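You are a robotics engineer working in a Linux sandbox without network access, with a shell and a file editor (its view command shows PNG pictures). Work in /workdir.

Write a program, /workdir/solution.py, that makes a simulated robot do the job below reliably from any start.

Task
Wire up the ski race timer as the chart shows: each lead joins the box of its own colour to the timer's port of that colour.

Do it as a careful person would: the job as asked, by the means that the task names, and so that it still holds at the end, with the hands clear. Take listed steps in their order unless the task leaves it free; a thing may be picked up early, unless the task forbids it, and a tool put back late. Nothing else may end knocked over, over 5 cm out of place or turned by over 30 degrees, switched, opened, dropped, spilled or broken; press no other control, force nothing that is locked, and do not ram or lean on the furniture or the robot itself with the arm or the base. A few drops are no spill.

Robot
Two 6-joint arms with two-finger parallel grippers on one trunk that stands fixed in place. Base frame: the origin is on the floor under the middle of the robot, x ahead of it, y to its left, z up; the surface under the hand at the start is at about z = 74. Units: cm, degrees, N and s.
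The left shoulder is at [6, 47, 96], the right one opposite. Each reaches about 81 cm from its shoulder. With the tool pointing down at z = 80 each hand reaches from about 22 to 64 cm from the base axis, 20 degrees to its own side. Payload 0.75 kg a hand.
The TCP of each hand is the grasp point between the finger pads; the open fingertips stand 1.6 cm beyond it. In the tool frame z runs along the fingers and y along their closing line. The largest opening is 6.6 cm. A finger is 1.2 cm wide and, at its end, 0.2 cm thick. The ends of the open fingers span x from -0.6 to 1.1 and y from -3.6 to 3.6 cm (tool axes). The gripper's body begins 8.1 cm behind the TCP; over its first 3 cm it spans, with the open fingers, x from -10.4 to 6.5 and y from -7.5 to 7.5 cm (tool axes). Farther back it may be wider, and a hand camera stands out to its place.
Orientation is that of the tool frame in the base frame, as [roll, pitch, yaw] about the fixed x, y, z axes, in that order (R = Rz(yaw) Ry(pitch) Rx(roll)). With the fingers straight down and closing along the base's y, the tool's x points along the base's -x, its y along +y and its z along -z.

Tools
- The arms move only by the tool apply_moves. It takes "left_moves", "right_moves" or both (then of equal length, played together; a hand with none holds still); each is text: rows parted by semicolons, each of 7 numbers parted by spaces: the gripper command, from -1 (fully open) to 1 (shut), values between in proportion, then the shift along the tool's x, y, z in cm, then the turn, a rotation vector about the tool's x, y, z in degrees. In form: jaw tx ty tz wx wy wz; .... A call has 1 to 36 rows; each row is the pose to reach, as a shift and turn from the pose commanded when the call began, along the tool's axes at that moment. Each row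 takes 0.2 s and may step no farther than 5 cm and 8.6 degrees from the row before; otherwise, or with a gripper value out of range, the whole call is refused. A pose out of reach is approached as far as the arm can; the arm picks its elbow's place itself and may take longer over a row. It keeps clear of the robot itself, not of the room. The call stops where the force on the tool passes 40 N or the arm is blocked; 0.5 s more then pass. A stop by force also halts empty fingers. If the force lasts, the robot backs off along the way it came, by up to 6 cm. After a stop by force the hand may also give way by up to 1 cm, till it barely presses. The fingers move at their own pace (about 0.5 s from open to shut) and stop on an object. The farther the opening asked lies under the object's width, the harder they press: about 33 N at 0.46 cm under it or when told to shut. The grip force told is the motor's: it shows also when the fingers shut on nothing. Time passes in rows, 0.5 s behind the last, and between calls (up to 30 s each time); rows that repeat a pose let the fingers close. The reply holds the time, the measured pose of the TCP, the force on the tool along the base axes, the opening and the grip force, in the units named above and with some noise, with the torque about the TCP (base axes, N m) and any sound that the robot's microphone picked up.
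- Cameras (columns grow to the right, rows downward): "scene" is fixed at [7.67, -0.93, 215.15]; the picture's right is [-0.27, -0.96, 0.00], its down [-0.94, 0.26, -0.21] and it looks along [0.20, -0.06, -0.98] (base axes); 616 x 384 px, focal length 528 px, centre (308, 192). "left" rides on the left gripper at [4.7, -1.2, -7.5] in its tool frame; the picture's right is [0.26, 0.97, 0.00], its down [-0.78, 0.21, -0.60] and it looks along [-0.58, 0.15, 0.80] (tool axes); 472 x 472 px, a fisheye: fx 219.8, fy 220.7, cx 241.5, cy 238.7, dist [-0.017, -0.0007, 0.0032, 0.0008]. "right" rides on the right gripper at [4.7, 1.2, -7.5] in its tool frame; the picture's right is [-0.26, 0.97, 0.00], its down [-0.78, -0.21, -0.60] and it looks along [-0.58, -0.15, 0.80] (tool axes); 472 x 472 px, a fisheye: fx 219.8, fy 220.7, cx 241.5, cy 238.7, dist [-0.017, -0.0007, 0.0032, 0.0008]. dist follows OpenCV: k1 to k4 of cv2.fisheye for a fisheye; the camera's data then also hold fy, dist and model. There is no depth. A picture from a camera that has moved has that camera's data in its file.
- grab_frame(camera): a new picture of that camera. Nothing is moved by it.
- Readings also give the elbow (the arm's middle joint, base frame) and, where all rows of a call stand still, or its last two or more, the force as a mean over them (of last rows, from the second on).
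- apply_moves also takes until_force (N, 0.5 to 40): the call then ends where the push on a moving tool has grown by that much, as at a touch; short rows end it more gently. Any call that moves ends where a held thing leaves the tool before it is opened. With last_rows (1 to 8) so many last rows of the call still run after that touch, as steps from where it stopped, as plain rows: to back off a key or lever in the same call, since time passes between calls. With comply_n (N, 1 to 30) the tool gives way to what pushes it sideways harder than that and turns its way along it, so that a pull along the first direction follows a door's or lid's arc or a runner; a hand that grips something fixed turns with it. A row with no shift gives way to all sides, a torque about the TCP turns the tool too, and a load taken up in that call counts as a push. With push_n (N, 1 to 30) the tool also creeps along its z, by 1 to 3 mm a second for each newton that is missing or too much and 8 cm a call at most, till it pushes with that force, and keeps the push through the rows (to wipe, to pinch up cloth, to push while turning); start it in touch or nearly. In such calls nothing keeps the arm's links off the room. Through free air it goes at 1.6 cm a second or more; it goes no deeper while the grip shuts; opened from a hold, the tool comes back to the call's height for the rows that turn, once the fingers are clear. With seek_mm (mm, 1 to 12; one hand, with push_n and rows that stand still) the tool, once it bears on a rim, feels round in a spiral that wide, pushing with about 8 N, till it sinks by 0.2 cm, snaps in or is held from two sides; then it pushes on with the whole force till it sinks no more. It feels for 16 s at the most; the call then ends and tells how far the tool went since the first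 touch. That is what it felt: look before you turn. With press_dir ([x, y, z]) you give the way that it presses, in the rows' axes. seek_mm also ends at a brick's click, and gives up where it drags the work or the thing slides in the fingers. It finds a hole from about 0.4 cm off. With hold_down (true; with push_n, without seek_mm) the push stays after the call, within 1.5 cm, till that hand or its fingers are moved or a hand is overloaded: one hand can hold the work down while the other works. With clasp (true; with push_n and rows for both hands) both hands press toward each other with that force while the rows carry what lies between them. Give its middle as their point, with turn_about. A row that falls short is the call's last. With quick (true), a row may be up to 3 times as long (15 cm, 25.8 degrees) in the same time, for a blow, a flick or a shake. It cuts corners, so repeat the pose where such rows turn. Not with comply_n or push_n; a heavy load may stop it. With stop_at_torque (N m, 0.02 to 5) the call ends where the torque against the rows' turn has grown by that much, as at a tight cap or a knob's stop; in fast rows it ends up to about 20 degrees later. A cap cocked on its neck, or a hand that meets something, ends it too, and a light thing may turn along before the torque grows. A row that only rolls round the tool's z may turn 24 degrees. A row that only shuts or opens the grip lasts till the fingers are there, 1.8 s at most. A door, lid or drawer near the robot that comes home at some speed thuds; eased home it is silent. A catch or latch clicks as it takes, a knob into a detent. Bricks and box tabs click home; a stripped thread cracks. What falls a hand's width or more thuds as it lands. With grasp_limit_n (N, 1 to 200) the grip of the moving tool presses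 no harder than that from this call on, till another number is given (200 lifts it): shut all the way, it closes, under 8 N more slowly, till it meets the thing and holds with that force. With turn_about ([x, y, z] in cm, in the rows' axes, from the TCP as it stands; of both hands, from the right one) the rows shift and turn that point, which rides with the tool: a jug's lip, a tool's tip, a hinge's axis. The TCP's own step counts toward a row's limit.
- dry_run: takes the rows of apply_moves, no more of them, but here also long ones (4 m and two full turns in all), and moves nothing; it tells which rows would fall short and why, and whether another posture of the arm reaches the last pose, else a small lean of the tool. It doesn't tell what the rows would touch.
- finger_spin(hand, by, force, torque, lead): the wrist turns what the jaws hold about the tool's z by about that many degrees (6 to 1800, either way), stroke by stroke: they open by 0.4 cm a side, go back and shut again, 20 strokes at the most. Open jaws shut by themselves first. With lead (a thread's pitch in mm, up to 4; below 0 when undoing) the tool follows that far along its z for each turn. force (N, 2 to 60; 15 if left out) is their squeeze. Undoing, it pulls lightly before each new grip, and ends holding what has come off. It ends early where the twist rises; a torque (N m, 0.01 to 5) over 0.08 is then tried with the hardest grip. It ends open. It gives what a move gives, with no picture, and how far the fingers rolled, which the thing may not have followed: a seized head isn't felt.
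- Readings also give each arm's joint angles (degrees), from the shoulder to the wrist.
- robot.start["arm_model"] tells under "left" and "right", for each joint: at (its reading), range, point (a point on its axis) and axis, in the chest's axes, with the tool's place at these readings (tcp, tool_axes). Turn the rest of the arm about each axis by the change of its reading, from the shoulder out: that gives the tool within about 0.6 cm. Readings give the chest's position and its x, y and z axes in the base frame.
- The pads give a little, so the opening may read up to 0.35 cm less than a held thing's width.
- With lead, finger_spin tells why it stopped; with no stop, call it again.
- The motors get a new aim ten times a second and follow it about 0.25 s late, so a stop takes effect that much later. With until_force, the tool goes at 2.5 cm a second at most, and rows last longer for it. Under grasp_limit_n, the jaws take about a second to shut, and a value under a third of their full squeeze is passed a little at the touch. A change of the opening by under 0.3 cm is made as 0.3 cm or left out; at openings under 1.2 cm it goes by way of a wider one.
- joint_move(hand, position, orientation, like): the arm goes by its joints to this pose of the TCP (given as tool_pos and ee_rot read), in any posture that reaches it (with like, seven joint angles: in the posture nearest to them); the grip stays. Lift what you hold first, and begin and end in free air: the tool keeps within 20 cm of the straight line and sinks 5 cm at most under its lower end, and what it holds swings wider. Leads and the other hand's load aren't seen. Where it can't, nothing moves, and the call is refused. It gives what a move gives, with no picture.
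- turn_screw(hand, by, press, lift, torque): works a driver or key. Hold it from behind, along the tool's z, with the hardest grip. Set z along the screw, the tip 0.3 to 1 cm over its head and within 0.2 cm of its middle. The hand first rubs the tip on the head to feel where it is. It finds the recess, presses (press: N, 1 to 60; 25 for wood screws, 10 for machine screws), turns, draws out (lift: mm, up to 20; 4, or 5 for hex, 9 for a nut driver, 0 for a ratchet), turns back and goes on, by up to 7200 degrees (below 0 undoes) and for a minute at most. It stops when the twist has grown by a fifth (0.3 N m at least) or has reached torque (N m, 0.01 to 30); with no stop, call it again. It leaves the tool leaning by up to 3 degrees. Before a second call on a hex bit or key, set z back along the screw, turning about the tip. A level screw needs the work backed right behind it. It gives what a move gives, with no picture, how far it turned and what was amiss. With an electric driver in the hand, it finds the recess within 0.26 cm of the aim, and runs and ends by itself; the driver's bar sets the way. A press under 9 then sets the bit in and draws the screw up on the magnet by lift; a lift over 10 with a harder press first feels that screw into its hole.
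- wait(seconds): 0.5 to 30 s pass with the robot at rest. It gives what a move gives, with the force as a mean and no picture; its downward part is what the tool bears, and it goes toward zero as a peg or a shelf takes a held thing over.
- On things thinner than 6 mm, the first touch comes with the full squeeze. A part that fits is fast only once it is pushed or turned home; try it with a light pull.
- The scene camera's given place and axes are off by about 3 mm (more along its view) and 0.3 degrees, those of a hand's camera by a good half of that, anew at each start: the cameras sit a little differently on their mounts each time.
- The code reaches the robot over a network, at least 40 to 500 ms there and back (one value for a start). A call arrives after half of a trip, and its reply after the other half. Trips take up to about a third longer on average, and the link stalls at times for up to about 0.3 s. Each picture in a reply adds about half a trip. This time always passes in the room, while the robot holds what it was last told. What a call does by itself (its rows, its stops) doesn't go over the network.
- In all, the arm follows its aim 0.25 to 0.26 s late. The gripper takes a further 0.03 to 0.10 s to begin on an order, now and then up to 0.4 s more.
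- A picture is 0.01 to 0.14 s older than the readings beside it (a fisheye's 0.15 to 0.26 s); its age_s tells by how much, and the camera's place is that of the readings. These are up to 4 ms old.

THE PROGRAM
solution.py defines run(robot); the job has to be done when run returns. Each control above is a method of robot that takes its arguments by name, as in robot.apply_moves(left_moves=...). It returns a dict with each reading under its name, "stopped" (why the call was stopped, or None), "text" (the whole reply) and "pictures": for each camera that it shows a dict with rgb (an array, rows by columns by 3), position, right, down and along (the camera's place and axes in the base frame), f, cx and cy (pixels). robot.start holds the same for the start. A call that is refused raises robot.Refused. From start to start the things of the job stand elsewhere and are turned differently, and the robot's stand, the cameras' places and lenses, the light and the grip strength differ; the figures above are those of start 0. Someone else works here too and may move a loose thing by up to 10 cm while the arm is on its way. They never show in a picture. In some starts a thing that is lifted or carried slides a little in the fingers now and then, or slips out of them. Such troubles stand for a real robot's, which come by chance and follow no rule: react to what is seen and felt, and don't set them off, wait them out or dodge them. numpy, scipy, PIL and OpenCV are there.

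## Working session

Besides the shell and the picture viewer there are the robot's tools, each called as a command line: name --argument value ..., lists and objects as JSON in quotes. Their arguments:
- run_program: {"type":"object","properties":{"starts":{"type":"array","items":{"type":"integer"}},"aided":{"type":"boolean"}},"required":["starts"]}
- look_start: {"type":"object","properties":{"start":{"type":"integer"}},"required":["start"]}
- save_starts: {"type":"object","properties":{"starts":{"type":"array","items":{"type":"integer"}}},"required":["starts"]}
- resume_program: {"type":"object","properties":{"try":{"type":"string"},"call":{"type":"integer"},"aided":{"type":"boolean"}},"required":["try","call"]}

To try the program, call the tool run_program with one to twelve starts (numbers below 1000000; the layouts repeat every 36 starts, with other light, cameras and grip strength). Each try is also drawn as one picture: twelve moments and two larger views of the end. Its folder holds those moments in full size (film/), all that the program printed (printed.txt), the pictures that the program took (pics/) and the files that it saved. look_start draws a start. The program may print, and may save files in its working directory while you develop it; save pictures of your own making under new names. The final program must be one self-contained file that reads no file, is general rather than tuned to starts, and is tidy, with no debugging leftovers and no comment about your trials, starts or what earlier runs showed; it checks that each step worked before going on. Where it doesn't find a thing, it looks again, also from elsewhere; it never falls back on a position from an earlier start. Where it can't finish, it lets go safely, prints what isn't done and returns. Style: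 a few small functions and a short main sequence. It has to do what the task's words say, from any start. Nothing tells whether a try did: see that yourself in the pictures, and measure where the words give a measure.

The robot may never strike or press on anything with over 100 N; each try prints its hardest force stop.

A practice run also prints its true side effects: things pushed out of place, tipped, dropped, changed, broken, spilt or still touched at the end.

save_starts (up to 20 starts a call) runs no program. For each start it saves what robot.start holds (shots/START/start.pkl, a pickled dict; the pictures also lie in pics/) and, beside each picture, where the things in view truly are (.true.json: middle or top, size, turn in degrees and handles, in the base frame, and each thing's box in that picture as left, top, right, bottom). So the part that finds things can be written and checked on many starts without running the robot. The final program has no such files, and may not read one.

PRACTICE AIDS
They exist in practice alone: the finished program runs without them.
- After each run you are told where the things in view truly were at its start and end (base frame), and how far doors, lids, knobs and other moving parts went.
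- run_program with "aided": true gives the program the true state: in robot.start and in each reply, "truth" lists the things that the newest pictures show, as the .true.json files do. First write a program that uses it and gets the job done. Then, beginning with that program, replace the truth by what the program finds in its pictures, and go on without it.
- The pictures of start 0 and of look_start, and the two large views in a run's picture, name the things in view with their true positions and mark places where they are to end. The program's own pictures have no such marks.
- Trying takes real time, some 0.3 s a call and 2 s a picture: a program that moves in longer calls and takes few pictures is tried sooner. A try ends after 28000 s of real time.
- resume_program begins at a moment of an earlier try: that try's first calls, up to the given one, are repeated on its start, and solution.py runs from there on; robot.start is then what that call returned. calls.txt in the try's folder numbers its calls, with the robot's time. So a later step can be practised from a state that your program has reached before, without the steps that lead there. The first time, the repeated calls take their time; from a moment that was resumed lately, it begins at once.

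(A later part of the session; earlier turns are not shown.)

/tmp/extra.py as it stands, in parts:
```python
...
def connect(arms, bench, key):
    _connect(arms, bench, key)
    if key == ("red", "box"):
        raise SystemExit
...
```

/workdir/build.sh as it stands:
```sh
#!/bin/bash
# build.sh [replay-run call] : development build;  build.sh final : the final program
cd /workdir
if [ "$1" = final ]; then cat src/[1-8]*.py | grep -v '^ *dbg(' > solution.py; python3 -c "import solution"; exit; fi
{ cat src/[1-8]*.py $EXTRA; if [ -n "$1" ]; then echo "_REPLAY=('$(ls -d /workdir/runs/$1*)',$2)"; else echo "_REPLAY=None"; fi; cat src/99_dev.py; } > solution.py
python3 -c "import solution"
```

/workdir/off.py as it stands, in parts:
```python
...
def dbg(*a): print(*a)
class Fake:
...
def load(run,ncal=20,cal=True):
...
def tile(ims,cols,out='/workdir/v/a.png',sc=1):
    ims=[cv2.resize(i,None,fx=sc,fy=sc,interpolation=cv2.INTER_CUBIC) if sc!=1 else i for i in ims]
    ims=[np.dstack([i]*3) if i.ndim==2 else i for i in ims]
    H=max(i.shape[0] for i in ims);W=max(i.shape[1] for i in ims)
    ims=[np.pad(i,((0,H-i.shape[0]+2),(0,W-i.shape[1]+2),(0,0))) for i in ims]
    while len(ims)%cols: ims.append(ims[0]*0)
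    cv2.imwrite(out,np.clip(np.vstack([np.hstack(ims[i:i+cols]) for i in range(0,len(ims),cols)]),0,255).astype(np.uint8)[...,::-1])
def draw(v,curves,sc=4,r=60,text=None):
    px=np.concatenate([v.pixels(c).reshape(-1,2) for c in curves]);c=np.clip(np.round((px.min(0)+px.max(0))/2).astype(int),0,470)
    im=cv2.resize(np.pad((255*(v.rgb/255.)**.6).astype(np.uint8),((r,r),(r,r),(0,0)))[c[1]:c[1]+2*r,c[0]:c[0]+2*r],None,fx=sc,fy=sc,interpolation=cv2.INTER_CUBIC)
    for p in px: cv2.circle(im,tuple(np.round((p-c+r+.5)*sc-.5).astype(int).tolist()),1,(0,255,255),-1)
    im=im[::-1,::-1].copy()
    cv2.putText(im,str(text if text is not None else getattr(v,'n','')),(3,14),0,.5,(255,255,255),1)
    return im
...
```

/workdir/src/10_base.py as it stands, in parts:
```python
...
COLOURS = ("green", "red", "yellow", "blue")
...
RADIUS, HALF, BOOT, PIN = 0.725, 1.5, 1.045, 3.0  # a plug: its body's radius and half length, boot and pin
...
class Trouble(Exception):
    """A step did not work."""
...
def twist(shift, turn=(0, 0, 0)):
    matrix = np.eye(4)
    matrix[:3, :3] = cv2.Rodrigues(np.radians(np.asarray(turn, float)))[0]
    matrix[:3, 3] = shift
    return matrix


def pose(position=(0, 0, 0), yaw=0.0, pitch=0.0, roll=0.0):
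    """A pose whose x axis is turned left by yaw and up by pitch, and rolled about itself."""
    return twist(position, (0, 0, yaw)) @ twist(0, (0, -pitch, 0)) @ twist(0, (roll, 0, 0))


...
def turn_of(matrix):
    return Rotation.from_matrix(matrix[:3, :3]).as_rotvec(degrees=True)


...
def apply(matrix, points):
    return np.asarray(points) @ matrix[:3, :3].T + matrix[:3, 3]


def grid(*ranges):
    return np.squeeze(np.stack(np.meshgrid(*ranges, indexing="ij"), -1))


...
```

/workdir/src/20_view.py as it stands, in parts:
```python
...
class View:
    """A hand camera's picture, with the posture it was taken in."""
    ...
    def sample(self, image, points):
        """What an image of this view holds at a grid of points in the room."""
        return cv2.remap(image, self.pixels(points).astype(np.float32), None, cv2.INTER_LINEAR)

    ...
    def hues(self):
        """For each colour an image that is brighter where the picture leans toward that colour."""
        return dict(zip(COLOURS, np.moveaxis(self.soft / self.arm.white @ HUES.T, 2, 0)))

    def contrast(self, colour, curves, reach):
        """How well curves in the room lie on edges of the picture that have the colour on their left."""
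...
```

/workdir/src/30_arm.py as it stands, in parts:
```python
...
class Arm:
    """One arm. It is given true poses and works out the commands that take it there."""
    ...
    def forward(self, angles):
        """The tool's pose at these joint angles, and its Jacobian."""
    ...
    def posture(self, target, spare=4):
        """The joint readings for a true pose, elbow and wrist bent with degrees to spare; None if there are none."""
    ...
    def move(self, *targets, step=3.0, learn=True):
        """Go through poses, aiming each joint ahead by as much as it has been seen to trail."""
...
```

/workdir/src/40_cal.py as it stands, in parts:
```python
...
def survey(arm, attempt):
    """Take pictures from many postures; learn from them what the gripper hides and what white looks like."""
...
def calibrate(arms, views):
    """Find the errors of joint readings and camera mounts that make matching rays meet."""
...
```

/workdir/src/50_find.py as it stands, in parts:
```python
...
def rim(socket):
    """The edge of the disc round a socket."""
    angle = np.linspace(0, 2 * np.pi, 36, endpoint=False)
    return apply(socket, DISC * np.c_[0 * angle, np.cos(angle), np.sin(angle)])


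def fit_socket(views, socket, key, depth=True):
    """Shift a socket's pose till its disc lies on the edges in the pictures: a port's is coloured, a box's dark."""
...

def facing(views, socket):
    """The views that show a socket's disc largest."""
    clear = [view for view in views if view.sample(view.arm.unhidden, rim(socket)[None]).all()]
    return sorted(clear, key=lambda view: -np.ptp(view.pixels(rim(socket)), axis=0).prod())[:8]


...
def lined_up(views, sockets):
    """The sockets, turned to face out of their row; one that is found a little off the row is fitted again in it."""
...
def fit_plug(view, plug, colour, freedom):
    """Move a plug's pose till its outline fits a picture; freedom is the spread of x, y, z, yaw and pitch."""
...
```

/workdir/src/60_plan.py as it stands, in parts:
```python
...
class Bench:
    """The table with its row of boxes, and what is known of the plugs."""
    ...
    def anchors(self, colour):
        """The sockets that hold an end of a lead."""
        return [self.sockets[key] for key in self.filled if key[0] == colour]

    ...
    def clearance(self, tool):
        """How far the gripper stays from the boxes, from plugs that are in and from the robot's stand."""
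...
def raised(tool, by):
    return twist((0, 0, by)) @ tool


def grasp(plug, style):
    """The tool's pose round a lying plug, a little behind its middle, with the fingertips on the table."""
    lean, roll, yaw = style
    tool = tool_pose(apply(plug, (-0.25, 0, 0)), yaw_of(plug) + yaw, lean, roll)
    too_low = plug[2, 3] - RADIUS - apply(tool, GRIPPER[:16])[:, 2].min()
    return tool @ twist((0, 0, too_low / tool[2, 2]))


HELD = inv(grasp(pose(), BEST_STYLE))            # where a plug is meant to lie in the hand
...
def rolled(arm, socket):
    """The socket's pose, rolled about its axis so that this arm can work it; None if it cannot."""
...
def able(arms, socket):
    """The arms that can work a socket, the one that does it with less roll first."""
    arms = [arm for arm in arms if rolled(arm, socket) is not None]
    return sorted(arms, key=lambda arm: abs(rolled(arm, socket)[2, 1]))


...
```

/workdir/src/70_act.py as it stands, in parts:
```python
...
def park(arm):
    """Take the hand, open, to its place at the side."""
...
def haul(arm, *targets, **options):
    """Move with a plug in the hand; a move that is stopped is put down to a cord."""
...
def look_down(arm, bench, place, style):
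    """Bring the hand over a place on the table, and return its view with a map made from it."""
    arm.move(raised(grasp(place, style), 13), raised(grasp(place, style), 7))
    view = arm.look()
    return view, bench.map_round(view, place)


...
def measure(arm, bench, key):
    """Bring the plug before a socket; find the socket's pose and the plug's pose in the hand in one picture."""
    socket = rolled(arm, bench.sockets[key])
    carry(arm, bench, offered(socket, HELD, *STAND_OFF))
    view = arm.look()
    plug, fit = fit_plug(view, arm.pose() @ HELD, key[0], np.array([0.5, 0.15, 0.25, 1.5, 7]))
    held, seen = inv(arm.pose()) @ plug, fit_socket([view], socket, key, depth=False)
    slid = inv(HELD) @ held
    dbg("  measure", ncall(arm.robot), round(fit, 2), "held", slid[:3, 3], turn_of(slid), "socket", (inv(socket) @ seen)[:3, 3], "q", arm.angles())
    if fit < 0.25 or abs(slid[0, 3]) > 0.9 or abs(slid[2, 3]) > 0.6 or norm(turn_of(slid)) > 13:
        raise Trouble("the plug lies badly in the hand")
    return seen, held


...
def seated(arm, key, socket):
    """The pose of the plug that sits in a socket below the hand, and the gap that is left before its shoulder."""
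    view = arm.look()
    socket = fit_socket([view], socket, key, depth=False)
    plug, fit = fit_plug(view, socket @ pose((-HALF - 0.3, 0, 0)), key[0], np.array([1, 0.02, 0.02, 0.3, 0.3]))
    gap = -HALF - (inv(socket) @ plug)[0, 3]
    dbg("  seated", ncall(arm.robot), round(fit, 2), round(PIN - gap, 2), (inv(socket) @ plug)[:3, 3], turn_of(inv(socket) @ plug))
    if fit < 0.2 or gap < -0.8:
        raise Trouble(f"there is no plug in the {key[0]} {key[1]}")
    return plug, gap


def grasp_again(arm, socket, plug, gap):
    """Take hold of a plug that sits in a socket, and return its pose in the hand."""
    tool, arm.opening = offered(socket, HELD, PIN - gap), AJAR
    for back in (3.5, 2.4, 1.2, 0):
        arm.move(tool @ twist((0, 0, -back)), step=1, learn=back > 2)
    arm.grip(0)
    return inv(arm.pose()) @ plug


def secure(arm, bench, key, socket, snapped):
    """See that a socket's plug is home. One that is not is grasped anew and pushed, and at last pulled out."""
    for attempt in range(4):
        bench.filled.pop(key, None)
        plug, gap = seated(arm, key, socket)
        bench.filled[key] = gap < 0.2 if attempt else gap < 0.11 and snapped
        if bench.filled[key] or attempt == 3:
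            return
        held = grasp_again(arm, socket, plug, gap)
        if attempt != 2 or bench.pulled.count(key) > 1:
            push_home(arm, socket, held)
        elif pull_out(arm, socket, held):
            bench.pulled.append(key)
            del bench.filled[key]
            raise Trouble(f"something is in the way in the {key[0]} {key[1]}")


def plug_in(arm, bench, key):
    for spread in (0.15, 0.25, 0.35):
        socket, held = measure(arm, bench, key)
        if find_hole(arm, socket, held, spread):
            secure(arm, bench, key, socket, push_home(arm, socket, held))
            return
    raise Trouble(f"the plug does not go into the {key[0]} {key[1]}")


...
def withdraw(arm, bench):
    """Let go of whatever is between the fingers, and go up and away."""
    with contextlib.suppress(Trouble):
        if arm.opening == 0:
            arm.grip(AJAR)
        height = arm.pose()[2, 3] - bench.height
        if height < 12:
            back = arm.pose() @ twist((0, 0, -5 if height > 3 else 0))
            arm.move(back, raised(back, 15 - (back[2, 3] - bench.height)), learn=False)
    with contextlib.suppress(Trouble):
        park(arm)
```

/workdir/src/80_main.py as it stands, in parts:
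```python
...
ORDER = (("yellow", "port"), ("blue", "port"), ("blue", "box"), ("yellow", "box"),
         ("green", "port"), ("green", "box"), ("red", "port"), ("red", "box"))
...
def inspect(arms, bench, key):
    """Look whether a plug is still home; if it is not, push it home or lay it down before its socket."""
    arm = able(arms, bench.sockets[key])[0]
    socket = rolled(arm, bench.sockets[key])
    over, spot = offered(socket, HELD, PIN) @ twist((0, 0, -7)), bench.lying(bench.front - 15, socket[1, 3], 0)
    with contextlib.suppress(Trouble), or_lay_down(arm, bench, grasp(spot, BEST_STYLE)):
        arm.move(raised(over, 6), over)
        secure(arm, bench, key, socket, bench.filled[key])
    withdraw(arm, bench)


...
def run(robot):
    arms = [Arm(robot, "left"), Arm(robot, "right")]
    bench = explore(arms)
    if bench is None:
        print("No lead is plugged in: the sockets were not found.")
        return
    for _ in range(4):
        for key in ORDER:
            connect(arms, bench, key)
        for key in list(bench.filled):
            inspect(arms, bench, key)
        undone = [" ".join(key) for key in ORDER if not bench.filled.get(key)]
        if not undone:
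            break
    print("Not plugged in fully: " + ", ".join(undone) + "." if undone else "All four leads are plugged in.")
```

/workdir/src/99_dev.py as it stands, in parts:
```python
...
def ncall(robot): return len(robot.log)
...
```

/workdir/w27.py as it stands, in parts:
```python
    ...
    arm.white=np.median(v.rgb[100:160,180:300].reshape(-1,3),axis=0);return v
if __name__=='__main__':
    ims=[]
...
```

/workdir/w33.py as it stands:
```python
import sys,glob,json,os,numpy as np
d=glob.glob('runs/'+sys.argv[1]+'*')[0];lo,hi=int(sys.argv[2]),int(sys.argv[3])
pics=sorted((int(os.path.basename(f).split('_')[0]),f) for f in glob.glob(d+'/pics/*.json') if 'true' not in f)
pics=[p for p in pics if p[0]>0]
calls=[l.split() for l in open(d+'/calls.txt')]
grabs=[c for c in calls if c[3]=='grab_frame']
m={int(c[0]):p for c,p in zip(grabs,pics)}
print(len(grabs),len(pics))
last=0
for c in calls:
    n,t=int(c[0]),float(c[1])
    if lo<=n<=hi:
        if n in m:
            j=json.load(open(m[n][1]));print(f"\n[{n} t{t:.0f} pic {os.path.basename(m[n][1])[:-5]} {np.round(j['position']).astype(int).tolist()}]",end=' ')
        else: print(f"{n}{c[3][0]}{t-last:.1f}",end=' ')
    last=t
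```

View /workdir/v/a.png

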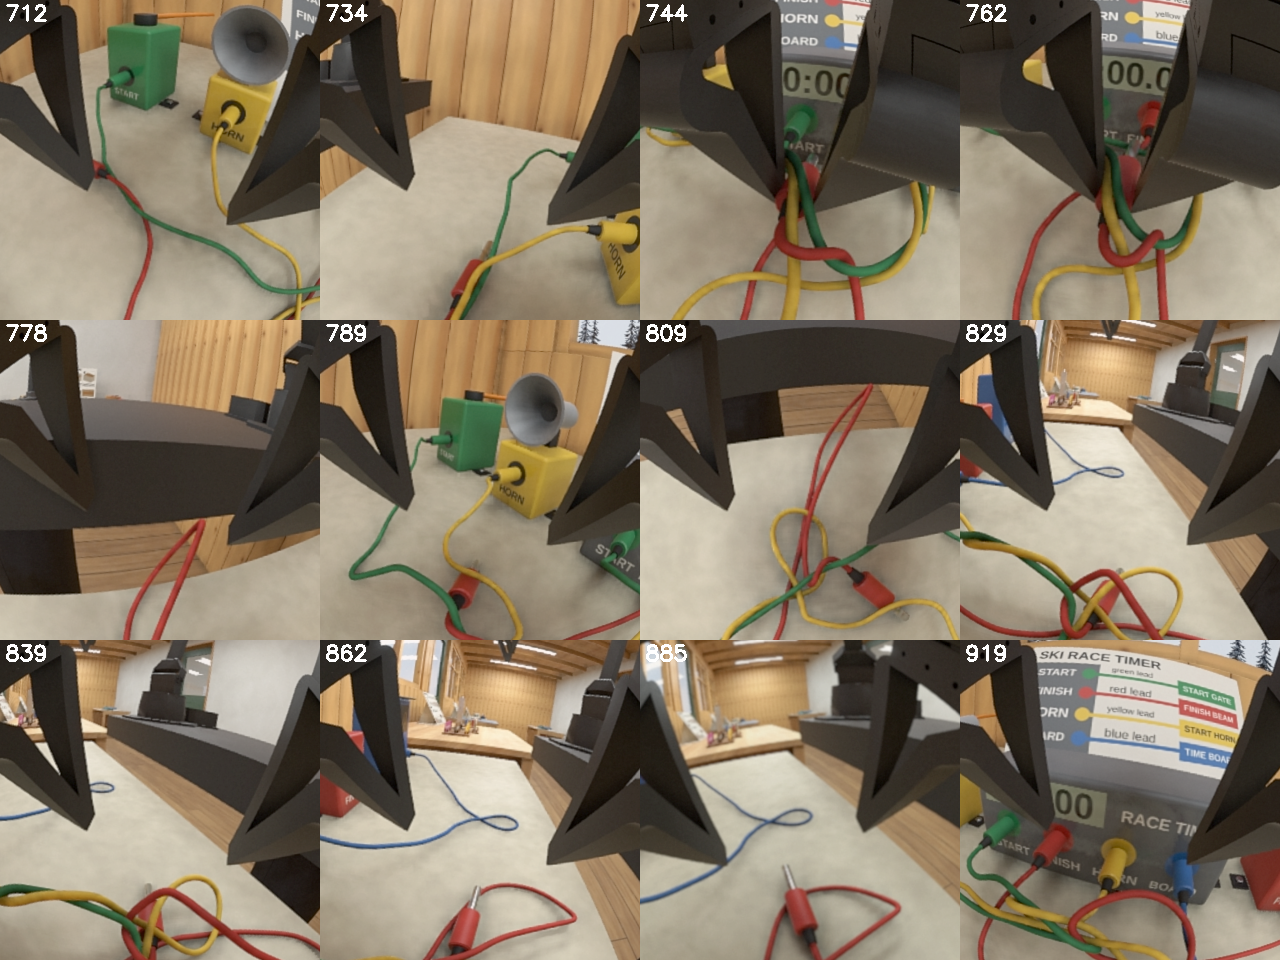

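```bash
cd /workdir && python3 w33.py 040_start77 500 606
```

```text
165 165

[500 t915 pic 548_left [37, 1, 89]] 501a1.7 502j1.9 503a3.0 
[504 t922 pic 553_left [35, 7, 105]] 505j2.0 506a2.8 
[507 t926 pic 556_right [35, -9, 106]] 508j2.1 509a11.2 
[510 t940 pic 559_left [43, 28, 90]] 511a1.6 512a1.2 513a1.0 514a1.1 515a1.4 516a1.0 517a2.9 518a4.1 519a1.4 520a2.2 521a6.2 522a3.1 
[523 t967 pic 572_left [35, 7, 105]] 524j2.0 525a2.9 
[526 t972 pic 576_right [35, -8, 106]] 527j2.0 528a11.5 
[529 t986 pic 579_left [41, 25, 90]] 530a1.9 531a1.2 532a1.1 533a1.0 534a1.4 535a1.0 536a3.1 537a3.5 538a1.4 539a2.0 540a6.1 541a3.0 
[542 t1013 pic 592_left [35, 7, 105]] 543j2.1 544a2.8 
[545 t1018 pic 595_right [35, -8, 106]] 546j2.0 547a5.4 
[548 t1025 pic 599_left [33, 23, 87]] 549a2.0 550a1.2 551a1.0 552a1.1 553a1.6 554a1.0 555a1.4 556a2.2 557a3.7 
[558 t1040 pic 609_left [30, 1, 87]] 559a4.2 560a1.4 561a1.4 562a1.4 563a2.5 564a2.4 565a2.2 
[566 t1056 pic 617_left [35, 20, 111]] 567j1.6 568a2.2 
[569 t1060 pic 620_right [35, -21, 112]] 570j1.6 571a5.5 
[572 t1067 pic 623_left [33, 22, 87]] 573a1.9 574a1.2 575a1.1 576a1.0 577a1.4 578a1.0 579a1.5 580a2.0 581a3.5 
[582 t1082 pic 634_left [31, 1, 87]] 583a1.5 584a1.1 585a1.0 586a1.0 587a1.1 588a1.0 589a2.6 590a2.6 591a2.7 592a2.6 593a2.6 594a2.7 595a2.7 596a2.7 597a1.4 598a1.2 
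[599 t1113 pic 651_left [30, 1, 86]] 600a4.0 601a1.2 602a1.2 603a1.5 604a2.0 605a2.6 606a2.7 
```

```bash
cd /workdir && python3 w33.py 040_start77 455 500; python3 - <<'EOF'
import glob,numpy as np,cv2
d='runs/040_start77';ims=[]
fs=sorted(glob.glob(d+'/pics/5[0-4]*_left.png'))[-2:]+[d+'/pics/609_left.png']
for f in fs:
    im=cv2.imread(f)[::-1,::-1]
    im=(255*(im/255.)**.75).astype(np.uint8)[120:380,106:366];im=cv2.resize(im,None,fx=2.2,fy=2.2,interpolation=cv2.INTER_CUBIC);cv2.putText(im,f[-12:],(5,20),0,.7,(255,255,255),2);ims.append(im)
cv2.imwrite('v/a.png',np.hstack(ims))
EOF
```

```text
165 165
455a1.5 
[456 t837 pic 503_left [35, 33, 88]] 457a1.7 458j1.7 459a2.7 
[460 t843 pic 507_left [35, 13, 108]] 461j1.8 462a2.6 
[463 t847 pic 510_right [35, -14, 109]] 464j1.8 465a6.6 
[466 t856 pic 513_left [36, 23, 87]] 467a2.1 468a1.2 469a1.1 470a1.0 471a1.0 472a1.5 473a1.0 474a1.4 475a1.8 476a7.0 
[477 t875 pic 525_left [30, 0, 87]] 478a1.6 479a1.0 480a1.0 481a1.1 482a1.0 483a1.0 484a1.1 485a1.0 486a2.6 487a2.6 488a2.6 489a2.7 490a2.6 491a2.6 492a2.6 493a1.3 494a2.8 495a2.6 496a1.2 497a1.4 498a1.7 499a1.4 
[500 t915 pic 548_left [37, 1, 89]] 
```

View /workdir/v/a.png

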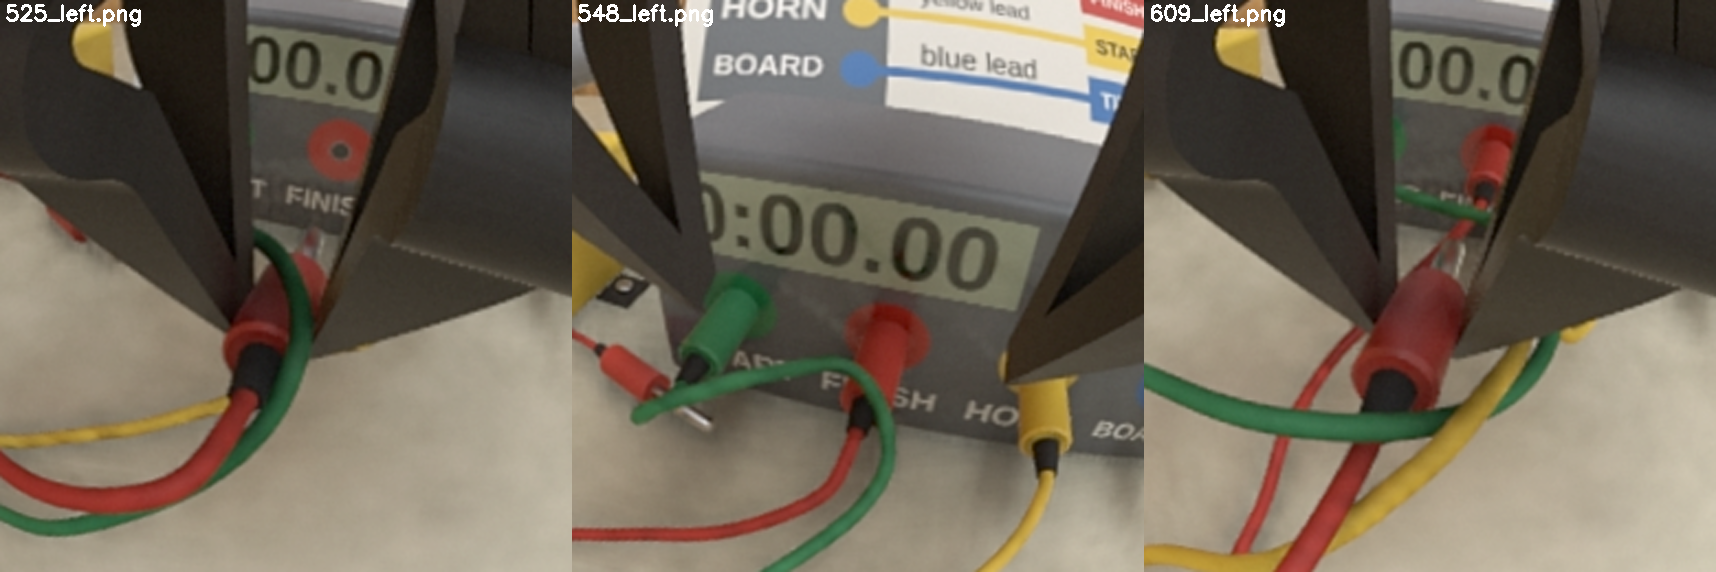

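```bash
cd /workdir && cat > w34.py <<'EOF'
# collect the views used by measure() and seated() from dev logs
import sys,re
exec(open('off.py').read())
out=[]
for d in sorted(glob.glob('runs/035_*'))+['runs/039_start59']:
    run=os.path.basename(d)
    txt=open(d+'/dbg.txt').read()
    arms,views,lg=load(run)
    byn={v.n:v for v in views}
    sockets=eval(re.search(r"\{\('green', 'port'\).*\}",txt).group(0))
    xs,ys,_=np.transpose(list(sockets.values()));sl,_=siegelslopes(xs,ys)
    sockets={k:pose(p,-np.degrees(sl)) for k,p in sockets.items()}
    for m in re.finditer(r'^  (measure|seated) (\d+) ([\d.]+) (\S+)',txt,re.M):
        n=int(m.group(2))
        if run.startswith('039') and n<614: continue
        v=byn[n]
        tool=v.arm.forward(v.angles+v.arm.error[:6])[0]
        key=min(sockets,key=lambda k:abs(sockets[k][1,3]-tool[1,3]))
        s=rolled(v.arm,sockets[key])
        if s is None: continue
        out.append(dict(run=run,n=n,kind=m.group(1),key=key,socket=s,fit=float(m.group(3)),depth=m.group(4),rgb=cv2.imencode('.png',v.rgb)[1],pose=v.pose,centre=v.centre,focal=v.focal,lens=v.lens,white=v.arm.white))
    print(run,len(out),flush=True)
pickle.dump(out,open('/tmp/sock.pkl','wb'))
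EOF
time python3 w34.py 2>&1 | grep -v -E '^(quality|None)'
```

```text
035_start54 25
035_start55 49
035_start56 75
035_start57 99
035_start58 138
035_start59 194
035_start60 219
035_start61 245
035_start62 270
035_start63 294
035_start64 318
035_start65 343
039_start59 364
real	1m12.301s
user	1m22.379s
sys	0m2.585s
```

```bash
cd /workdir && cat > w35.py <<'EOF'
exec(open('off.py').read())
import types
def mk(o):
    v=View.__new__(View);v.rgb=cv2.imdecode(o['rgb'],1);v.pose=o['pose'];v.centre=o['centre'];v.focal=o['focal'];v.lens=o['lens'];v.arm=types.SimpleNamespace(white=o['white']);v.n=o['n'];return v
data=pickle.load(open('/tmp/sock.pkl','rb'))
if __name__=='__main__':
    res=[]
    for o in data:
        v=mk(o);s=fit_socket([v],o['socket'],o['key'],depth=False);o['seen']=s
        hole=apply(s,grid(0,*[np.linspace(-0.2,0.2,5)]*2))
        t=v.sample(v.tints,hole)[...,COLOURS.index(o['key'][0])]
        h=v.sample(v.hues[o['key'][0]].astype(np.float32),hole)
        res.append((o['kind'],o['key'],float(t.mean()),float(h.mean()),o['run'][-2:],o['n']))
    pickle.dump(data,open('/tmp/sock.pkl','wb'))
    for kind in ('measure','seated'):
        for key in ORDER:
            r=[x for x in res if x[0]==kind and x[1]==key]
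            r.sort(key=lambda x:x[2],reverse=kind=='measure')
            print(kind,key,len(r),'median',np.median([x[2] for x in r]).round(2),[(round(x[2],2),round(x[3],2),x[4],x[5]) for x in r[:3]])
EOF
time python3 w35.py
```

```text
measure ('yellow', 'port') 15 median 0.11 [(0.3, 0.11, '65', 62), (0.15, 0.07, '54', 106), (0.14, 0.05, '58', 103)]
measure ('blue', 'port') 13 median 0.04 [(0.09, 0.02, '57', 211), (0.08, 0.02, '58', 146), (0.07, 0.02, '62', 163)]
measure ('blue', 'box') 12 median 0.0 [(0.01, -0.0, '59', 170), (0.01, 0.0, '65', 232), (0.01, -0.0, '61', 367)]
measure ('yellow', 'box') 14 median 0.0 [(0.02, 0.04, '56', 438), (0.01, 0.02, '59', 272), (0.0, 0.02, '61', 438)]
measure ('green', 'port') 15 median 0.05 [(0.12, 0.03, '54', 384), (0.12, 0.03, '62', 349), (0.11, 0.03, '59', 337)]
measure ('green', 'box') 14 median 0.0 [(0.0, -0.01, '54', 447), (0.0, -0.01, '55', 426), (0.0, -0.01, '56', 607)]
measure ('red', 'port') 12 median 0.06 [(0.08, 0.06, '54', 488), (0.07, 0.06, '57', 637), (0.07, 0.06, '65', 551)]
measure ('red', 'box') 13 median 0.0 [(0.0, 0.01, '54', 550), (0.0, 0.01, '55', 568), (0.0, 0.01, '56', 772)]
seated ('yellow', 'port') 35 median 1.0 [(0.16, 0.06, '59', 691), (0.28, 0.09, '59', 827), (1.0, 0.43, '54', 126)]
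seated ('blue', 'port') 29 median 0.9 [(0.77, 0.27, '63', 173), (0.78, 0.27, '62', 184), (0.79, 0.28, '58', 671)]
seated ('blue', 'box') 30 median 1.0 [(0.95, 0.35, '55', 256), (0.95, 0.34, '59', 190), (0.96, 0.35, '59', 699)]
seated ('yellow', 'box') 32 median 1.0 [(1.0, 0.48, '54', 341), (1.0, 0.47, '54', 607), (1.0, 0.43, '55', 330)]
seated ('green', 'port') 33 median 1.0 [(0.0, -0.0, '58', 949), (0.02, 0.01, '58', 683), (0.34, 0.11, '61', 999)]
seated ('green', 'box') 30 median 1.0 [(1.0, 0.46, '54', 468), (1.0, 0.44, '54', 615), (1.0, 0.5, '55', 447)]
seated ('red', 'port') 40 median 1.0 [(0.39, 0.15, '59', 1257), (0.69, 0.24, '59', 1849), (0.72, 0.25, '59', 1860)]
seated ('red', 'box') 27 median 1.0 [(1.0, 0.45, '54', 571), (1.0, 0.49, '54', 623), (1.0, 0.47, '55', 591)]
real	0m28.312s
user	0m24.989s
sys	0m3.134s
```

```bash
cd /workdir && cat > w36.py <<'EOF'
__name__='x'
exec(open('w35.py').read())
ims=[]
for run,n in (('035_start59',827),('035_start58',949),('035_start58',683),('035_start61',999),('035_start59',1257),('035_start59',1849),('035_start65',62),('035_start63',173)):
    o=[o for o in data if o['run']==run and o['n']==n][0];v=mk(o)
    print(run,n,o['kind'],o['fit'],o['depth'])
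    ims.append(draw(v,[rim(o['seen'])[::3]],sc=3,r=55))
tile(ims,4)
EOF
python3 w36.py
```

```text
035_start59 827 seated 0.23 4.79
035_start58 949 seated 0.31 3.06
035_start58 683 seated 0.2 4.43
035_start61 999 seated 0.47 1.49
035_start59 1257 seated 0.42 1.14
035_start59 1849 seated 0.39 2.14
035_start65 62 measure 0.38 held
035_start63 173 seated 0.34 3.07
```

View /workdir/v/a.png

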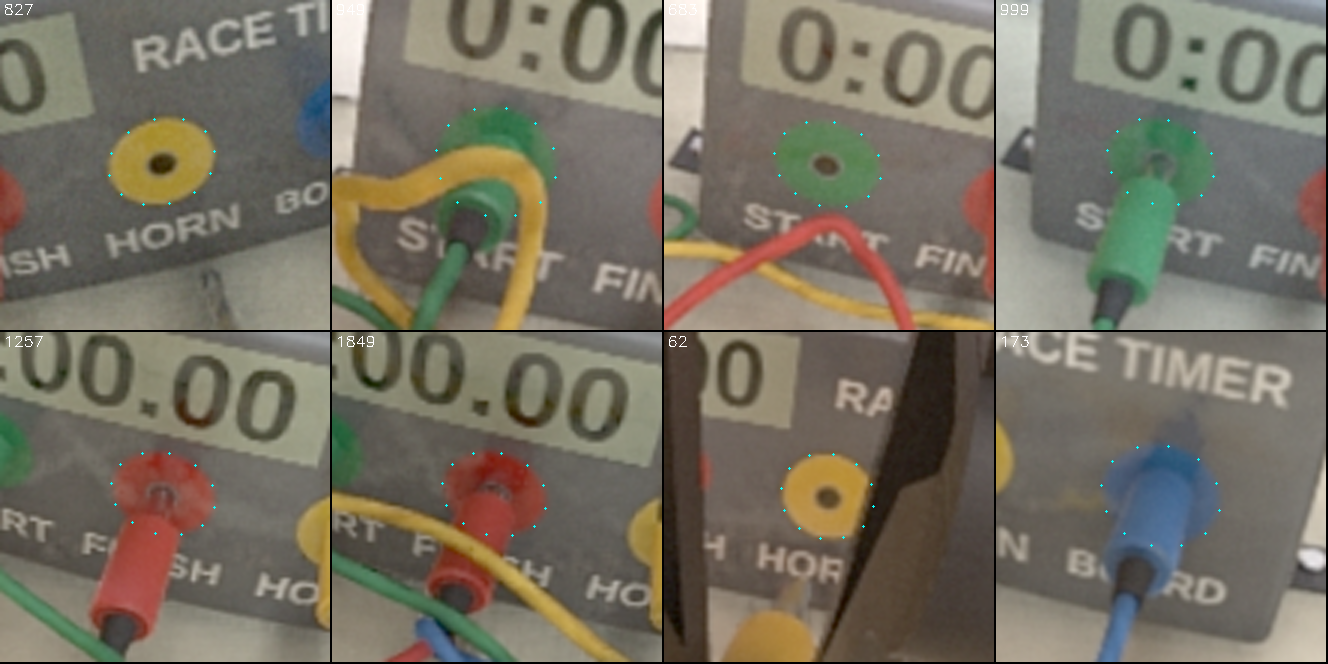

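```bash
cd /workdir && cp -r src old/src13 && python3 - <<'EOF'
p='src/50_find.py';s=open(p).read()
s=s.replace('''def facing(views, socket):''','''def occupied(view, socket, colour):
    """Whether a plug's body hides the hole of a socket."""
    hole = apply(socket, grid(0, *[np.linspace(-0.2, 0.2, 5)] * 2))
    return view.sample(view.tints, hole)[..., COLOURS.index(colour)].mean() > 0.6


def facing(views, socket):''')
open(p,'w').write(s)

p='src/70_act.py';s=open(p).read()
s=s.replace('''    """Bring the hand over a place on the table, and return its view with a map made from it."""
    arm.move(raised(grasp(place, style), 13), raised(grasp(place, style), 7))
''','''    """Bring the open hand over a place on the table, clear of the boxes; return its view and a map made from it."""
    tool = grasp(place, style)
    tips = apply(inv(bench.row) @ tool, [(0, 3.6, 1.6), (0, -3.6, 1.6)])
    tool = twist((-max(tips[:, 0].max() + 2.5, 0), 0, 0)) @ tool
    arm.move(raised(tool, 13), raised(tool, 7))
''')
s=s.replace('''    if fit < 0.25 or abs(slid[0, 3]) > 0.9''','''    if occupied(view, seen, key[0]):
        bench.filled[key] = False
        raise Trouble("there seems to be a plug in it already")
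    if fit < 0.25 or abs(slid[0, 3]) > 0.9''')
a=s.index("    plug, fit = fit_plug(view, socket @ pose((-HALF - 0.3");b=s.index("def grasp_again")
s=s[:a]+'''    for spread in (1, 0.15):                     # a cord across the plug can lead the wider search astray
        plug, fit = fit_plug(view, socket @ pose((-HALF - 0.2, 0, 0)), key[0], np.array([spread, 0.02, 0.02, 0.3, 0.3]))
        gap = -HALF - (inv(socket) @ plug)[0, 3]
        dbg("  seated", ncall(arm.robot), round(fit, 2), round(PIN - gap, 2), (inv(socket) @ plug)[:3, 3], turn_of(inv(socket) @ plug))
        if fit > 0.2 and gap > -0.3:
            break
        if not occupied(view, socket, key[0]):
            raise Trouble(f"there is no plug in the {key[0]} {key[1]}")
    return plug, gap


'''+s[b:]
s=s.replace('''def plug_in(arm, bench, key):
''','''def unhook(arm, bench, key):
    """Swing a held plug's pin down and out from under a cord that leads to the side, and bring it back over that."""
    y = bench.sockets[key][1, 3]
    side = np.sign(bench.anchors(key[0])[0][1, 3] - y) if bench.anchors(key[0]) else (-1) ** bench.pulled.count(key)
    way = [pose((bench.front - 16, y, bench.height + 12), side * yaw, pitch) @ inv(HELD)
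           for yaw, pitch in ((55, -45), (110, -45), (110, 20), (55, 20), (0, 20))]
    dbg("  unhook", ncall(arm.robot), side, [arm.posture(tool) is not None for tool in way])
    haul(arm, *[tool for tool in way if arm.posture(tool) is not None], step=2.4)


def plug_in(arm, bench, key):
    if key in bench.pulled:
        unhook(arm, bench, key)
''')
s=s.replace("bench.pulled.count(key) > 1:","bench.pulled.count(key) > 2:")
s=s.replace('''    """Let go of whatever is between the fingers, and go up and away."""''','''    """Let go of whatever is between the fingers, go straight up, so that a cord slips off them, and away."""''')
s=s.replace('''            arm.move(back, raised(back, 15 - (back[2, 3] - bench.height)), learn=False)
''','''            tops = [raised(back, bench.height + top - back[2, 3]) for top in (15, 20, 25)]
            arm.move(back, *itertools.takewhile(lambda top: arm.posture(top, 0) is not None, tops), learn=False)
''')
open(p,'w').write(s)

p='src/80_main.py';s=open(p).read()
s=s.replace('''"""Look whether a plug is still home; if it is not, push it home or lay it down before its socket."""''','''"""Look whether a socket has its plug; if that is not home, push it home or lay it down before the socket."""''')
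s=s.replace("secure(arm, bench, key, socket, bench.filled[key])","secure(arm, bench, key, socket, bench.filled.get(key))")
s=s.replace("for key in list(bench.filled):","for key in ORDER:")
open(p,'w').write(s)
EOF
diff -r old/src13 src; python3 w33.py 040_start76 395 600
```

```text
diff -r old/src13/50_find.py src/50_find.py
20a21,26
> def occupied(view, socket, colour):
>     """Whether a plug's body hides the hole of a socket."""
>     hole = apply(socket, grid(0, *[np.linspace(-0.2, 0.2, 5)] * 2))
>     return view.sample(view.tints, hole)[..., COLOURS.index(colour)].mean() > 0.6
> 
> 
diff -r old/src13/70_act.py src/70_act.py
49,50c49,53
<     """Bring the hand over a place on the table, and return its view with a map made from it."""
<     arm.move(raised(grasp(place, style), 13), raised(grasp(place, style), 7))
---
>     """Bring the open hand over a place on the table, clear of the boxes; return its view and a map made from it."""
>     tool = grasp(place, style)
>     tips = apply(inv(bench.row) @ tool, [(0, 3.6, 1.6), (0, -3.6, 1.6)])
>     tool = twist((-max(tips[:, 0].max() + 2.5, 0), 0, 0)) @ tool
>     arm.move(raised(tool, 13), raised(tool, 7))
159a163,165
>     if occupied(view, seen, key[0]):
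>         bench.filled[key] = False
>         raise Trouble("there seems to be a plug in it already")
229,233c235,242
<     plug, fit = fit_plug(view, socket @ pose((-HALF - 0.3, 0, 0)), key[0], np.array([1, 0.02, 0.02, 0.3, 0.3]))
<     gap = -HALF - (inv(socket) @ plug)[0, 3]
<     dbg("  seated", ncall(arm.robot), round(fit, 2), round(PIN - gap, 2), (inv(socket) @ plug)[:3, 3], turn_of(inv(socket) @ plug))
<     if fit < 0.2 or gap < -0.8:
<         raise Trouble(f"there is no plug in the {key[0]} {key[1]}")
---
>     for spread in (1, 0.15):                     # a cord across the plug can lead the wider search astray
>         plug, fit = fit_plug(view, socket @ pose((-HALF - 0.2, 0, 0)), key[0], np.array([spread, 0.02, 0.02, 0.3, 0.3]))
>         gap = -HALF - (inv(socket) @ plug)[0, 3]
>         dbg("  seated", ncall(arm.robot), round(fit, 2), round(PIN - gap, 2), (inv(socket) @ plug)[:3, 3], turn_of(inv(socket) @ plug))
>         if fit > 0.2 and gap > -0.3:
>             break
>         if not occupied(view, socket, key[0]):
>             raise Trouble(f"there is no plug in the {key[0]} {key[1]}")
255c264
<         if attempt != 2 or bench.pulled.count(key) > 1:
---
>         if attempt != 2 or bench.pulled.count(key) > 2:
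262a272,281
> def unhook(arm, bench, key):
>     """Swing a held plug's pin down and out from under a cord that leads to the side, and bring it back over that."""
>     y = bench.sockets[key][1, 3]
>     side = np.sign(bench.anchors(key[0])[0][1, 3] - y) if bench.anchors(key[0]) else (-1) ** bench.pulled.count(key)
>     way = [pose((bench.front - 16, y, bench.height + 12), side * yaw, pitch) @ inv(HELD)
>            for yaw, pitch in ((55, -45), (110, -45), (110, 20), (55, 20), (0, 20))]
>     dbg("  unhook", ncall(arm.robot), side, [arm.posture(tool) is not None for tool in way])
>     haul(arm, *[tool for tool in way if arm.posture(tool) is not None], step=2.4)
> 
> 
263a283,284
>     if key in bench.pulled:
>         unhook(arm, bench, key)
284c305
<     """Let go of whatever is between the fingers, and go up and away."""
---
>     """Let go of whatever is between the fingers, go straight up, so that a cord slips off them, and away."""
291c312,313
<             arm.move(back, raised(back, 15 - (back[2, 3] - bench.height)), learn=False)
---
>             tops = [raised(back, bench.height + top - back[2, 3]) for top in (15, 20, 25)]
>             arm.move(back, *itertools.takewhile(lambda top: arm.posture(top, 0) is not None, tops), learn=False)
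diff -r old/src13/80_main.py src/80_main.py
57c57
<     """Look whether a plug is still home; if it is not, push it home or lay it down before its socket."""
---
>     """Look whether a socket has its plug; if that is not home, push it home or lay it down before the socket."""
63c63
<         secure(arm, bench, key, socket, bench.filled[key])
---
>         secure(arm, bench, key, socket, bench.filled.get(key))
94c94
<         for key in list(bench.filled):
---
>         for key in ORDER:
171 171
395a1.3 396a1.2 397a1.2 398a1.5 399a2.5 400a2.5 401a2.4 402a2.5 403a2.5 404a2.5 405a2.5 406a2.4 407a2.5 408a2.4 409a2.3 410a7.9 411a1.7 412a1.0 413a1.0 414a2.1 415a1.9 416j2.3 417a3.0 
[418 t816 pic 464_left [35, 8, 105]] 419j2.0 420a3.1 
[421 t822 pic 467_right [35, -7, 105]] 422j2.1 423a7.2 
[424 t831 pic 470_left [36, 11, 87]] 425a2.0 426a1.3 427a1.1 428a1.1 429a1.3 430a1.0 431a1.5 432a4.6 433a5.5 
[434 t851 pic 481_left [31, 20, 88]] 435a3.0 436a1.1 437a1.1 438a1.0 439a1.1 440a1.0 441a1.1 442a1.0 443a2.7 444a2.4 445a2.5 446a2.4 447a2.5 448a2.5 449a2.4 450a2.1 451a2.6 452a1.0 453a2.3 454a1.5 455a1.9 
[456 t890 pic 504_left [35, 20, 87]] 457a3.2 458a1.2 459a1.3 460a1.2 461a1.4 462a2.5 463a2.5 464a2.4 465a2.4 466a2.6 467a2.1 468a1.4 469a2.1 470a1.5 471a1.4 472a1.1 473a1.5 474a1.4 475a1.9 
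[476 t925 pic 525_left [36, 20, 89]] 477a1.7 478a1.2 479a1.3 480a1.2 481a1.4 482a2.5 483a2.4 484a2.5 485a2.4 486a2.4 487a1.3 488a1.3 489a2.2 490a2.1 491a1.4 492a1.1 493a1.2 494a1.4 495a1.9 
[496 t958 pic 545_left [36, 20, 89]] 497a1.6 498a1.2 499a1.3 500a1.2 501a1.5 502a2.5 503a2.4 504a2.5 505a2.4 506a2.5 507a2.4 508a2.4 509a2.6 510a2.5 511a2.4 512a2.5 513a2.0 514a8.0 515a0.9 516a1.0 517a1.1 518a2.3 519a1.8 520j2.0 521a2.3 
[522 t1014 pic 572_left [35, 21, 111]] 523j1.7 524a2.2 
[525 t1018 pic 575_right [36, -20, 112]] 526j1.7 527a8.6 
[528 t1028 pic 579_right [43, -5, 87]] 529a1.9 530a5.8 531a2.7 
[532 t1039 pic 583_left [35, 14, 109]] 533j1.9 534a2.6 
[535 t1044 pic 586_right [35, -13, 109]] 536j1.9 537a7.6 
[538 t1053 pic 589_right [28, -3, 89]] 539a1.6 540a1.2 541a1.0 542a1.1 543a1.4 544a1.1 545a3.3 546a3.1 547a1.5 548a2.1 549a3.0 550a2.7 
[551 t1076 pic 602_left [35, 14, 108]] 552j1.8 553a2.6 
[554 t1081 pic 605_right [35, -14, 108]] 555j1.9 556a6.3 
[557 t1089 pic 609_left [31, 3, 89]] 558a1.9 559a1.3 560a1.0 561a1.1 562a1.2 563a1.1 564a1.4 565a1.7 566a2.2 567a1.1 568a1.2 569a1.7 570a1.9 571a3.9 572a2.6 
[573 t1115 pic 625_left [35, 14, 109]] 574j1.8 575a2.7 
[576 t1120 pic 628_right [35, -13, 109]] 577j1.9 578a6.3 
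[579 t1128 pic 631_left [24, -6, 87]] 580a1.9 581a1.3 582a1.0 583a1.0 584a1.3 585a1.0 586a1.5 587a4.0 588a4.1 
[589 t1145 pic 642_left [31, 20, 88]] 590a3.0 591a1.0 592a1.1 593a1.0 594a1.1 595a1.1 596a1.0 597a1.1 598a2.6 599a2.7 600a2.6 
```

```bash
cd /workdir && cat > w37.py <<'EOF'
__name__='x'
exec(open('w35.py').read())
import json
ncall=lambda r:0
log=[]
dbg=lambda *a:log.append(a)
def test(v,key,socket):
    arm=types.SimpleNamespace(look=lambda:v,robot=None);log.clear()
    try: return round(PIN-seated(arm,key,socket)[1],2),[l[2:4] for l in log]
    except Trouble: return None,[l[2:4] for l in log]
diffs=[]
for o in data:
    if o['kind']!='seated': continue
    d,lg=test(mk(o),o['key'],o['socket'])
    if d is None or abs(d-float(o['depth']))>0.08 or len(lg)>1: print(o['run'],o['n'],o['key'],o['fit'],o['depth'],'->',d,lg)
    else: diffs.append(d-float(o['depth']))
print(len(diffs),np.std(diffs),np.mean(diffs))
j=json.load(open('runs/040_start77/pics/548_left.json'))
v=View.__new__(View);v.rgb=cv2.imread('runs/040_start77/pics/548_left.png')[...,::-1].copy()
v.pose=twist(j['position'],turn_of(np.c_[j['right'],j['down'],j['along']]));v.centre=np.array([j['cx'],j['cy']]);v.focal=np.array([j['f'],j['fy']]);v.lens=[*j['dist'][::-1],1]
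v.arm=types.SimpleNamespace(white=np.median(v.rgb[60:130,150:330].reshape(-1,3),axis=0))
best=max(((v.contrast('red',rim(pose((x,y,z)))[::-1],1.5),x,y,z) for x in np.arange(49,52.1,.25) for y in np.arange(0.5,4.6,.1) for z in np.arange(76.5,80.5,.1)))
print(best);s=pose(best[1:])
for dx in (-0.5,0,0.5):
    print(test(v,('red','port'),fit_socket([v],s@twist((dx,0,-dx*0.7)),('red','port'),depth=False)),occupied(v,s,'red'))
# reach of the unhook poses
import pickle,glob
st=pickle.load(open(glob.glob('shots/*/start.pkl')[0],'rb'))
ys={('green','box'):36,('yellow','box'):21.5,('green','port'):7.8,('red','port'):2.6,('yellow','port'):-2.6,('blue','port'):-7.8,('red','box'):-21,('blue','box'):-37}
for front,off in ((45,0),(50,0),(55,10),(55,-5)):
    b=Bench({k:pose((front,y+off,78.5)) for k,y in ys.items()})
    row=[]
    for k,y in ys.items():
        for arm in able([Arm(Fake(st),'left'),Arm(Fake(st),'right')],b.sockets[k]):
            side=np.sign(ys[k[0],'box' if k[1]=='port' else 'port']-y)
            way=[pose((front-16,y+off,86),side*yaw,p)@inv(HELD) for yaw,p in ((55,-45),(110,-45),(110,20),(55,20),(0,20))]
            row.append(f"{k[0][0]}{k[1][0]}{arm.hand[0].upper()}:"+''.join('1' if arm.posture(t) is not None else '0' for t in way)+f"/{min(b.clearance(t) for t in way):.0f}")
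    print(front,off,*row)
EOF
time python3 w37.py
```

```text
035_start58 683 ('green', 'port') 0.2 4.43 -> None [(np.float64(0.2), np.float64(4.39))]
035_start59 827 ('yellow', 'port') 0.23 4.79 -> None [(np.float64(0.23), np.float64(4.79))]
035_start59 1250 ('green', 'port') 0.34 3.76 -> 2.53 [(np.float64(0.34), np.float64(3.77)), (np.float64(0.28), np.float64(2.53))]
035_start59 1841 ('green', 'port') 0.3 4.61 -> 2.48 [(np.float64(0.3), np.float64(4.61)), (np.float64(0.28), np.float64(2.48))]
035_start64 167 ('yellow', 'port') 0.38 3.06 -> 3.14 [(np.float64(0.41), np.float64(3.14))]
039_start59 691 ('yellow', 'port') 0.2 4.84 -> None [(np.float64(0.2), np.float64(4.84))]
250 0.00379388982444138 8.000000000000718e-05
(np.float64(0.46650399715168434), np.float64(49.0), np.float64(1.7999999999999998), np.float64(78.69999999999987))
(np.float64(3.08), [(np.float64(0.35), np.float64(3.94)), (np.float64(0.35), np.float64(3.08))]) True
(np.float64(2.91), [(np.float64(0.31), np.float64(4.17)), (np.float64(0.37), np.float64(2.91))]) True
(np.float64(2.73), [(np.float64(0.33), np.float64(4.41)), (np.float64(0.37), np.float64(2.73))]) True
45 0 gbL:11111/3 ybL:11101/3 gpL:11011/3 gpR:00101/3 rpL:11101/3 rpR:10001/3 ypL:10001/3 ypR:11101/3 bpR:11011/3 bpL:00101/3 rbR:11101/3 bbR:11111/3
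50 0 gbL:11111/4 ybL:11111/4 gpL:11011/4 gpR:00101/4 rpL:01101/4 rpR:11001/4 ypR:01101/4 ypL:11001/4 bpR:11011/4 bpL:00101/4 rbR:11111/4 bbR:11111/4
55 10 gbL:11110/4 ybL:11111/4 gpL:11011/5 rpL:11111/5 ypL:11011/6 bpL:00101/6 bpR:11001/6 rbR:11101/5 bbR:11111/4
55 -5 gbL:11111/4 ybL:11111/4 gpL:11001/5 gpR:00101/5 rpR:11001/5 rpL:00101/5 ypR:11101/6 bpR:11011/6 rbR:11111/5 bbR:11110/4
real	1m12.736s
user	1m11.325s
sys	0m0.996s
```

```bash
cd /workdir && python3 - <<'EOF'
p='src/70_act.py';s=open(p).read()
a=s.index('def unhook(');b=s.index('    for spread in (0.15, 0.25, 0.35):')
s=s[:a]+'''def unhook(arm, bench, socket, anchor):
    """Swing a held plug's pin down and out from under the cord that leads to an anchor, and back over that cord."""
    place, side = (bench.front - 16, socket[1, 3], bench.height + 12), np.sign(anchor[1, 3] - socket[1, 3])
    way = [pose(place, side * yaw, pitch) @ inv(HELD) for yaw, pitch in ((55, -45), (110, -45), (110, 20), (0, 20))]
    dbg("  unhook", ncall(arm.robot), side, [arm.posture(tool) is not None for tool in way])
    haul(arm, *[tool for tool in way if arm.posture(tool) is not None], step=2.4)


def plug_in(arm, bench, key):
    if key in bench.pulled and bench.anchors(key[0]):
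        unhook(arm, bench, bench.sockets[key], *bench.anchors(key[0]))
'''+s[b:]
open(p,'w').write(s)
EOF
cat > /tmp/extra76.py <<'EOF'
def run(robot):
    import pickle
    robot.start = {**pickle.load(open('/workdir/shots/76/start.pkl', 'rb')), **robot.start}
    arms = [Arm(robot, "left"), Arm(robot, "right")]
    arms[0].move(raised(arms[0].pose(), 12))
    for arm in arms:
        park(arm)
    views = survey(arms[0], 0) + survey(arms[1], 0)
    calibrate(arms, views)
    ys={('green','box'):36,('yellow','box'):21.5,('green','port'):7.8,('red','port'):2.6,('yellow','port'):-2.6,('blue','port'):-7.8,('red','box'):-21,('blue','box'):-37}
    sockets = {}
    for key, y in ys.items():
        s = pose((50, y, 78.5)); sockets[key] = fit_socket(facing(views, s), s, key)
    dbg({k: s[:3, 3].round(2).tolist() for k, s in sockets.items()})
    bench = Bench(lined_up(views, sockets))
    bench.filled = {k: True for k in ORDER[:3]}
    bench.pulled = [("yellow", "box")]
    connect(arms, bench, ("yellow", "box"))
    dbg(bench.filled, bench.pulled)
EOF
EXTRA=/tmp/extra76.py ./build.sh; cat > w36.py <<'EOF'
__name__='x'
exec(open('w35.py').read())
ims=[]
for run,n in (('035_start59',1250),('035_start59',1841),('035_start64',167)):
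    o=[o for o in data if o['run']==run and o['n']==n][0];v=mk(o)
    ims.append(draw(v,[rim(o['seen'])[::3]],sc=3,r=55))
tile(ims,3)
EOF
python3 w36.py
```

```text
(no output)
```

View /workdir/v/a.png

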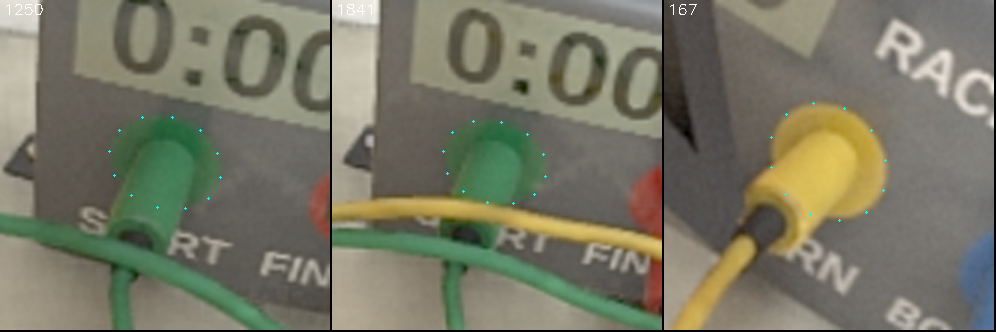

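save_starts --starts '[76,77]'

```text
shots/76: start.pkl, pics/000_scene.true.json, pics/000_right.true.json, pics/000_left.true.json
shots/77: start.pkl, pics/000_scene.true.json, pics/000_right.true.json, pics/000_left.true.json
```

```bash
cd /workdir && python3 - <<'EOF'
p='src/70_act.py';s=open(p).read()
a=s.index("    for spread in (1, 0.15):");b=s.index("def grasp_again")
s=s[:a]+'''    plug, fit = fit_plug(view, socket @ pose((-HALF - 0.3, 0, 0)), key[0], np.array([1, 0.02, 0.02, 0.3, 0.3]))
    gap = -HALF - (inv(socket) @ plug)[0, 3]
    dbg("  seated", ncall(arm.robot), round(fit, 2), round(PIN - gap, 2), (inv(socket) @ plug)[:3, 3], turn_of(inv(socket) @ plug))
    if fit > 0.2 and gap > -0.3:
        return plug, gap
    if occupied(view, socket, key[0]):           # a cord spoils the fit: assume a gap that calls for one more push
        return socket @ pose((-HALF - 0.15, 0, 0)), 0.15
    raise Trouble(f"there is no plug in the {key[0]} {key[1]}")


'''+s[b:]
open(p,'w').write(s)
EOF
EXTRA=/tmp/extra76.py ./build.sh
```

```text
(no output)
```

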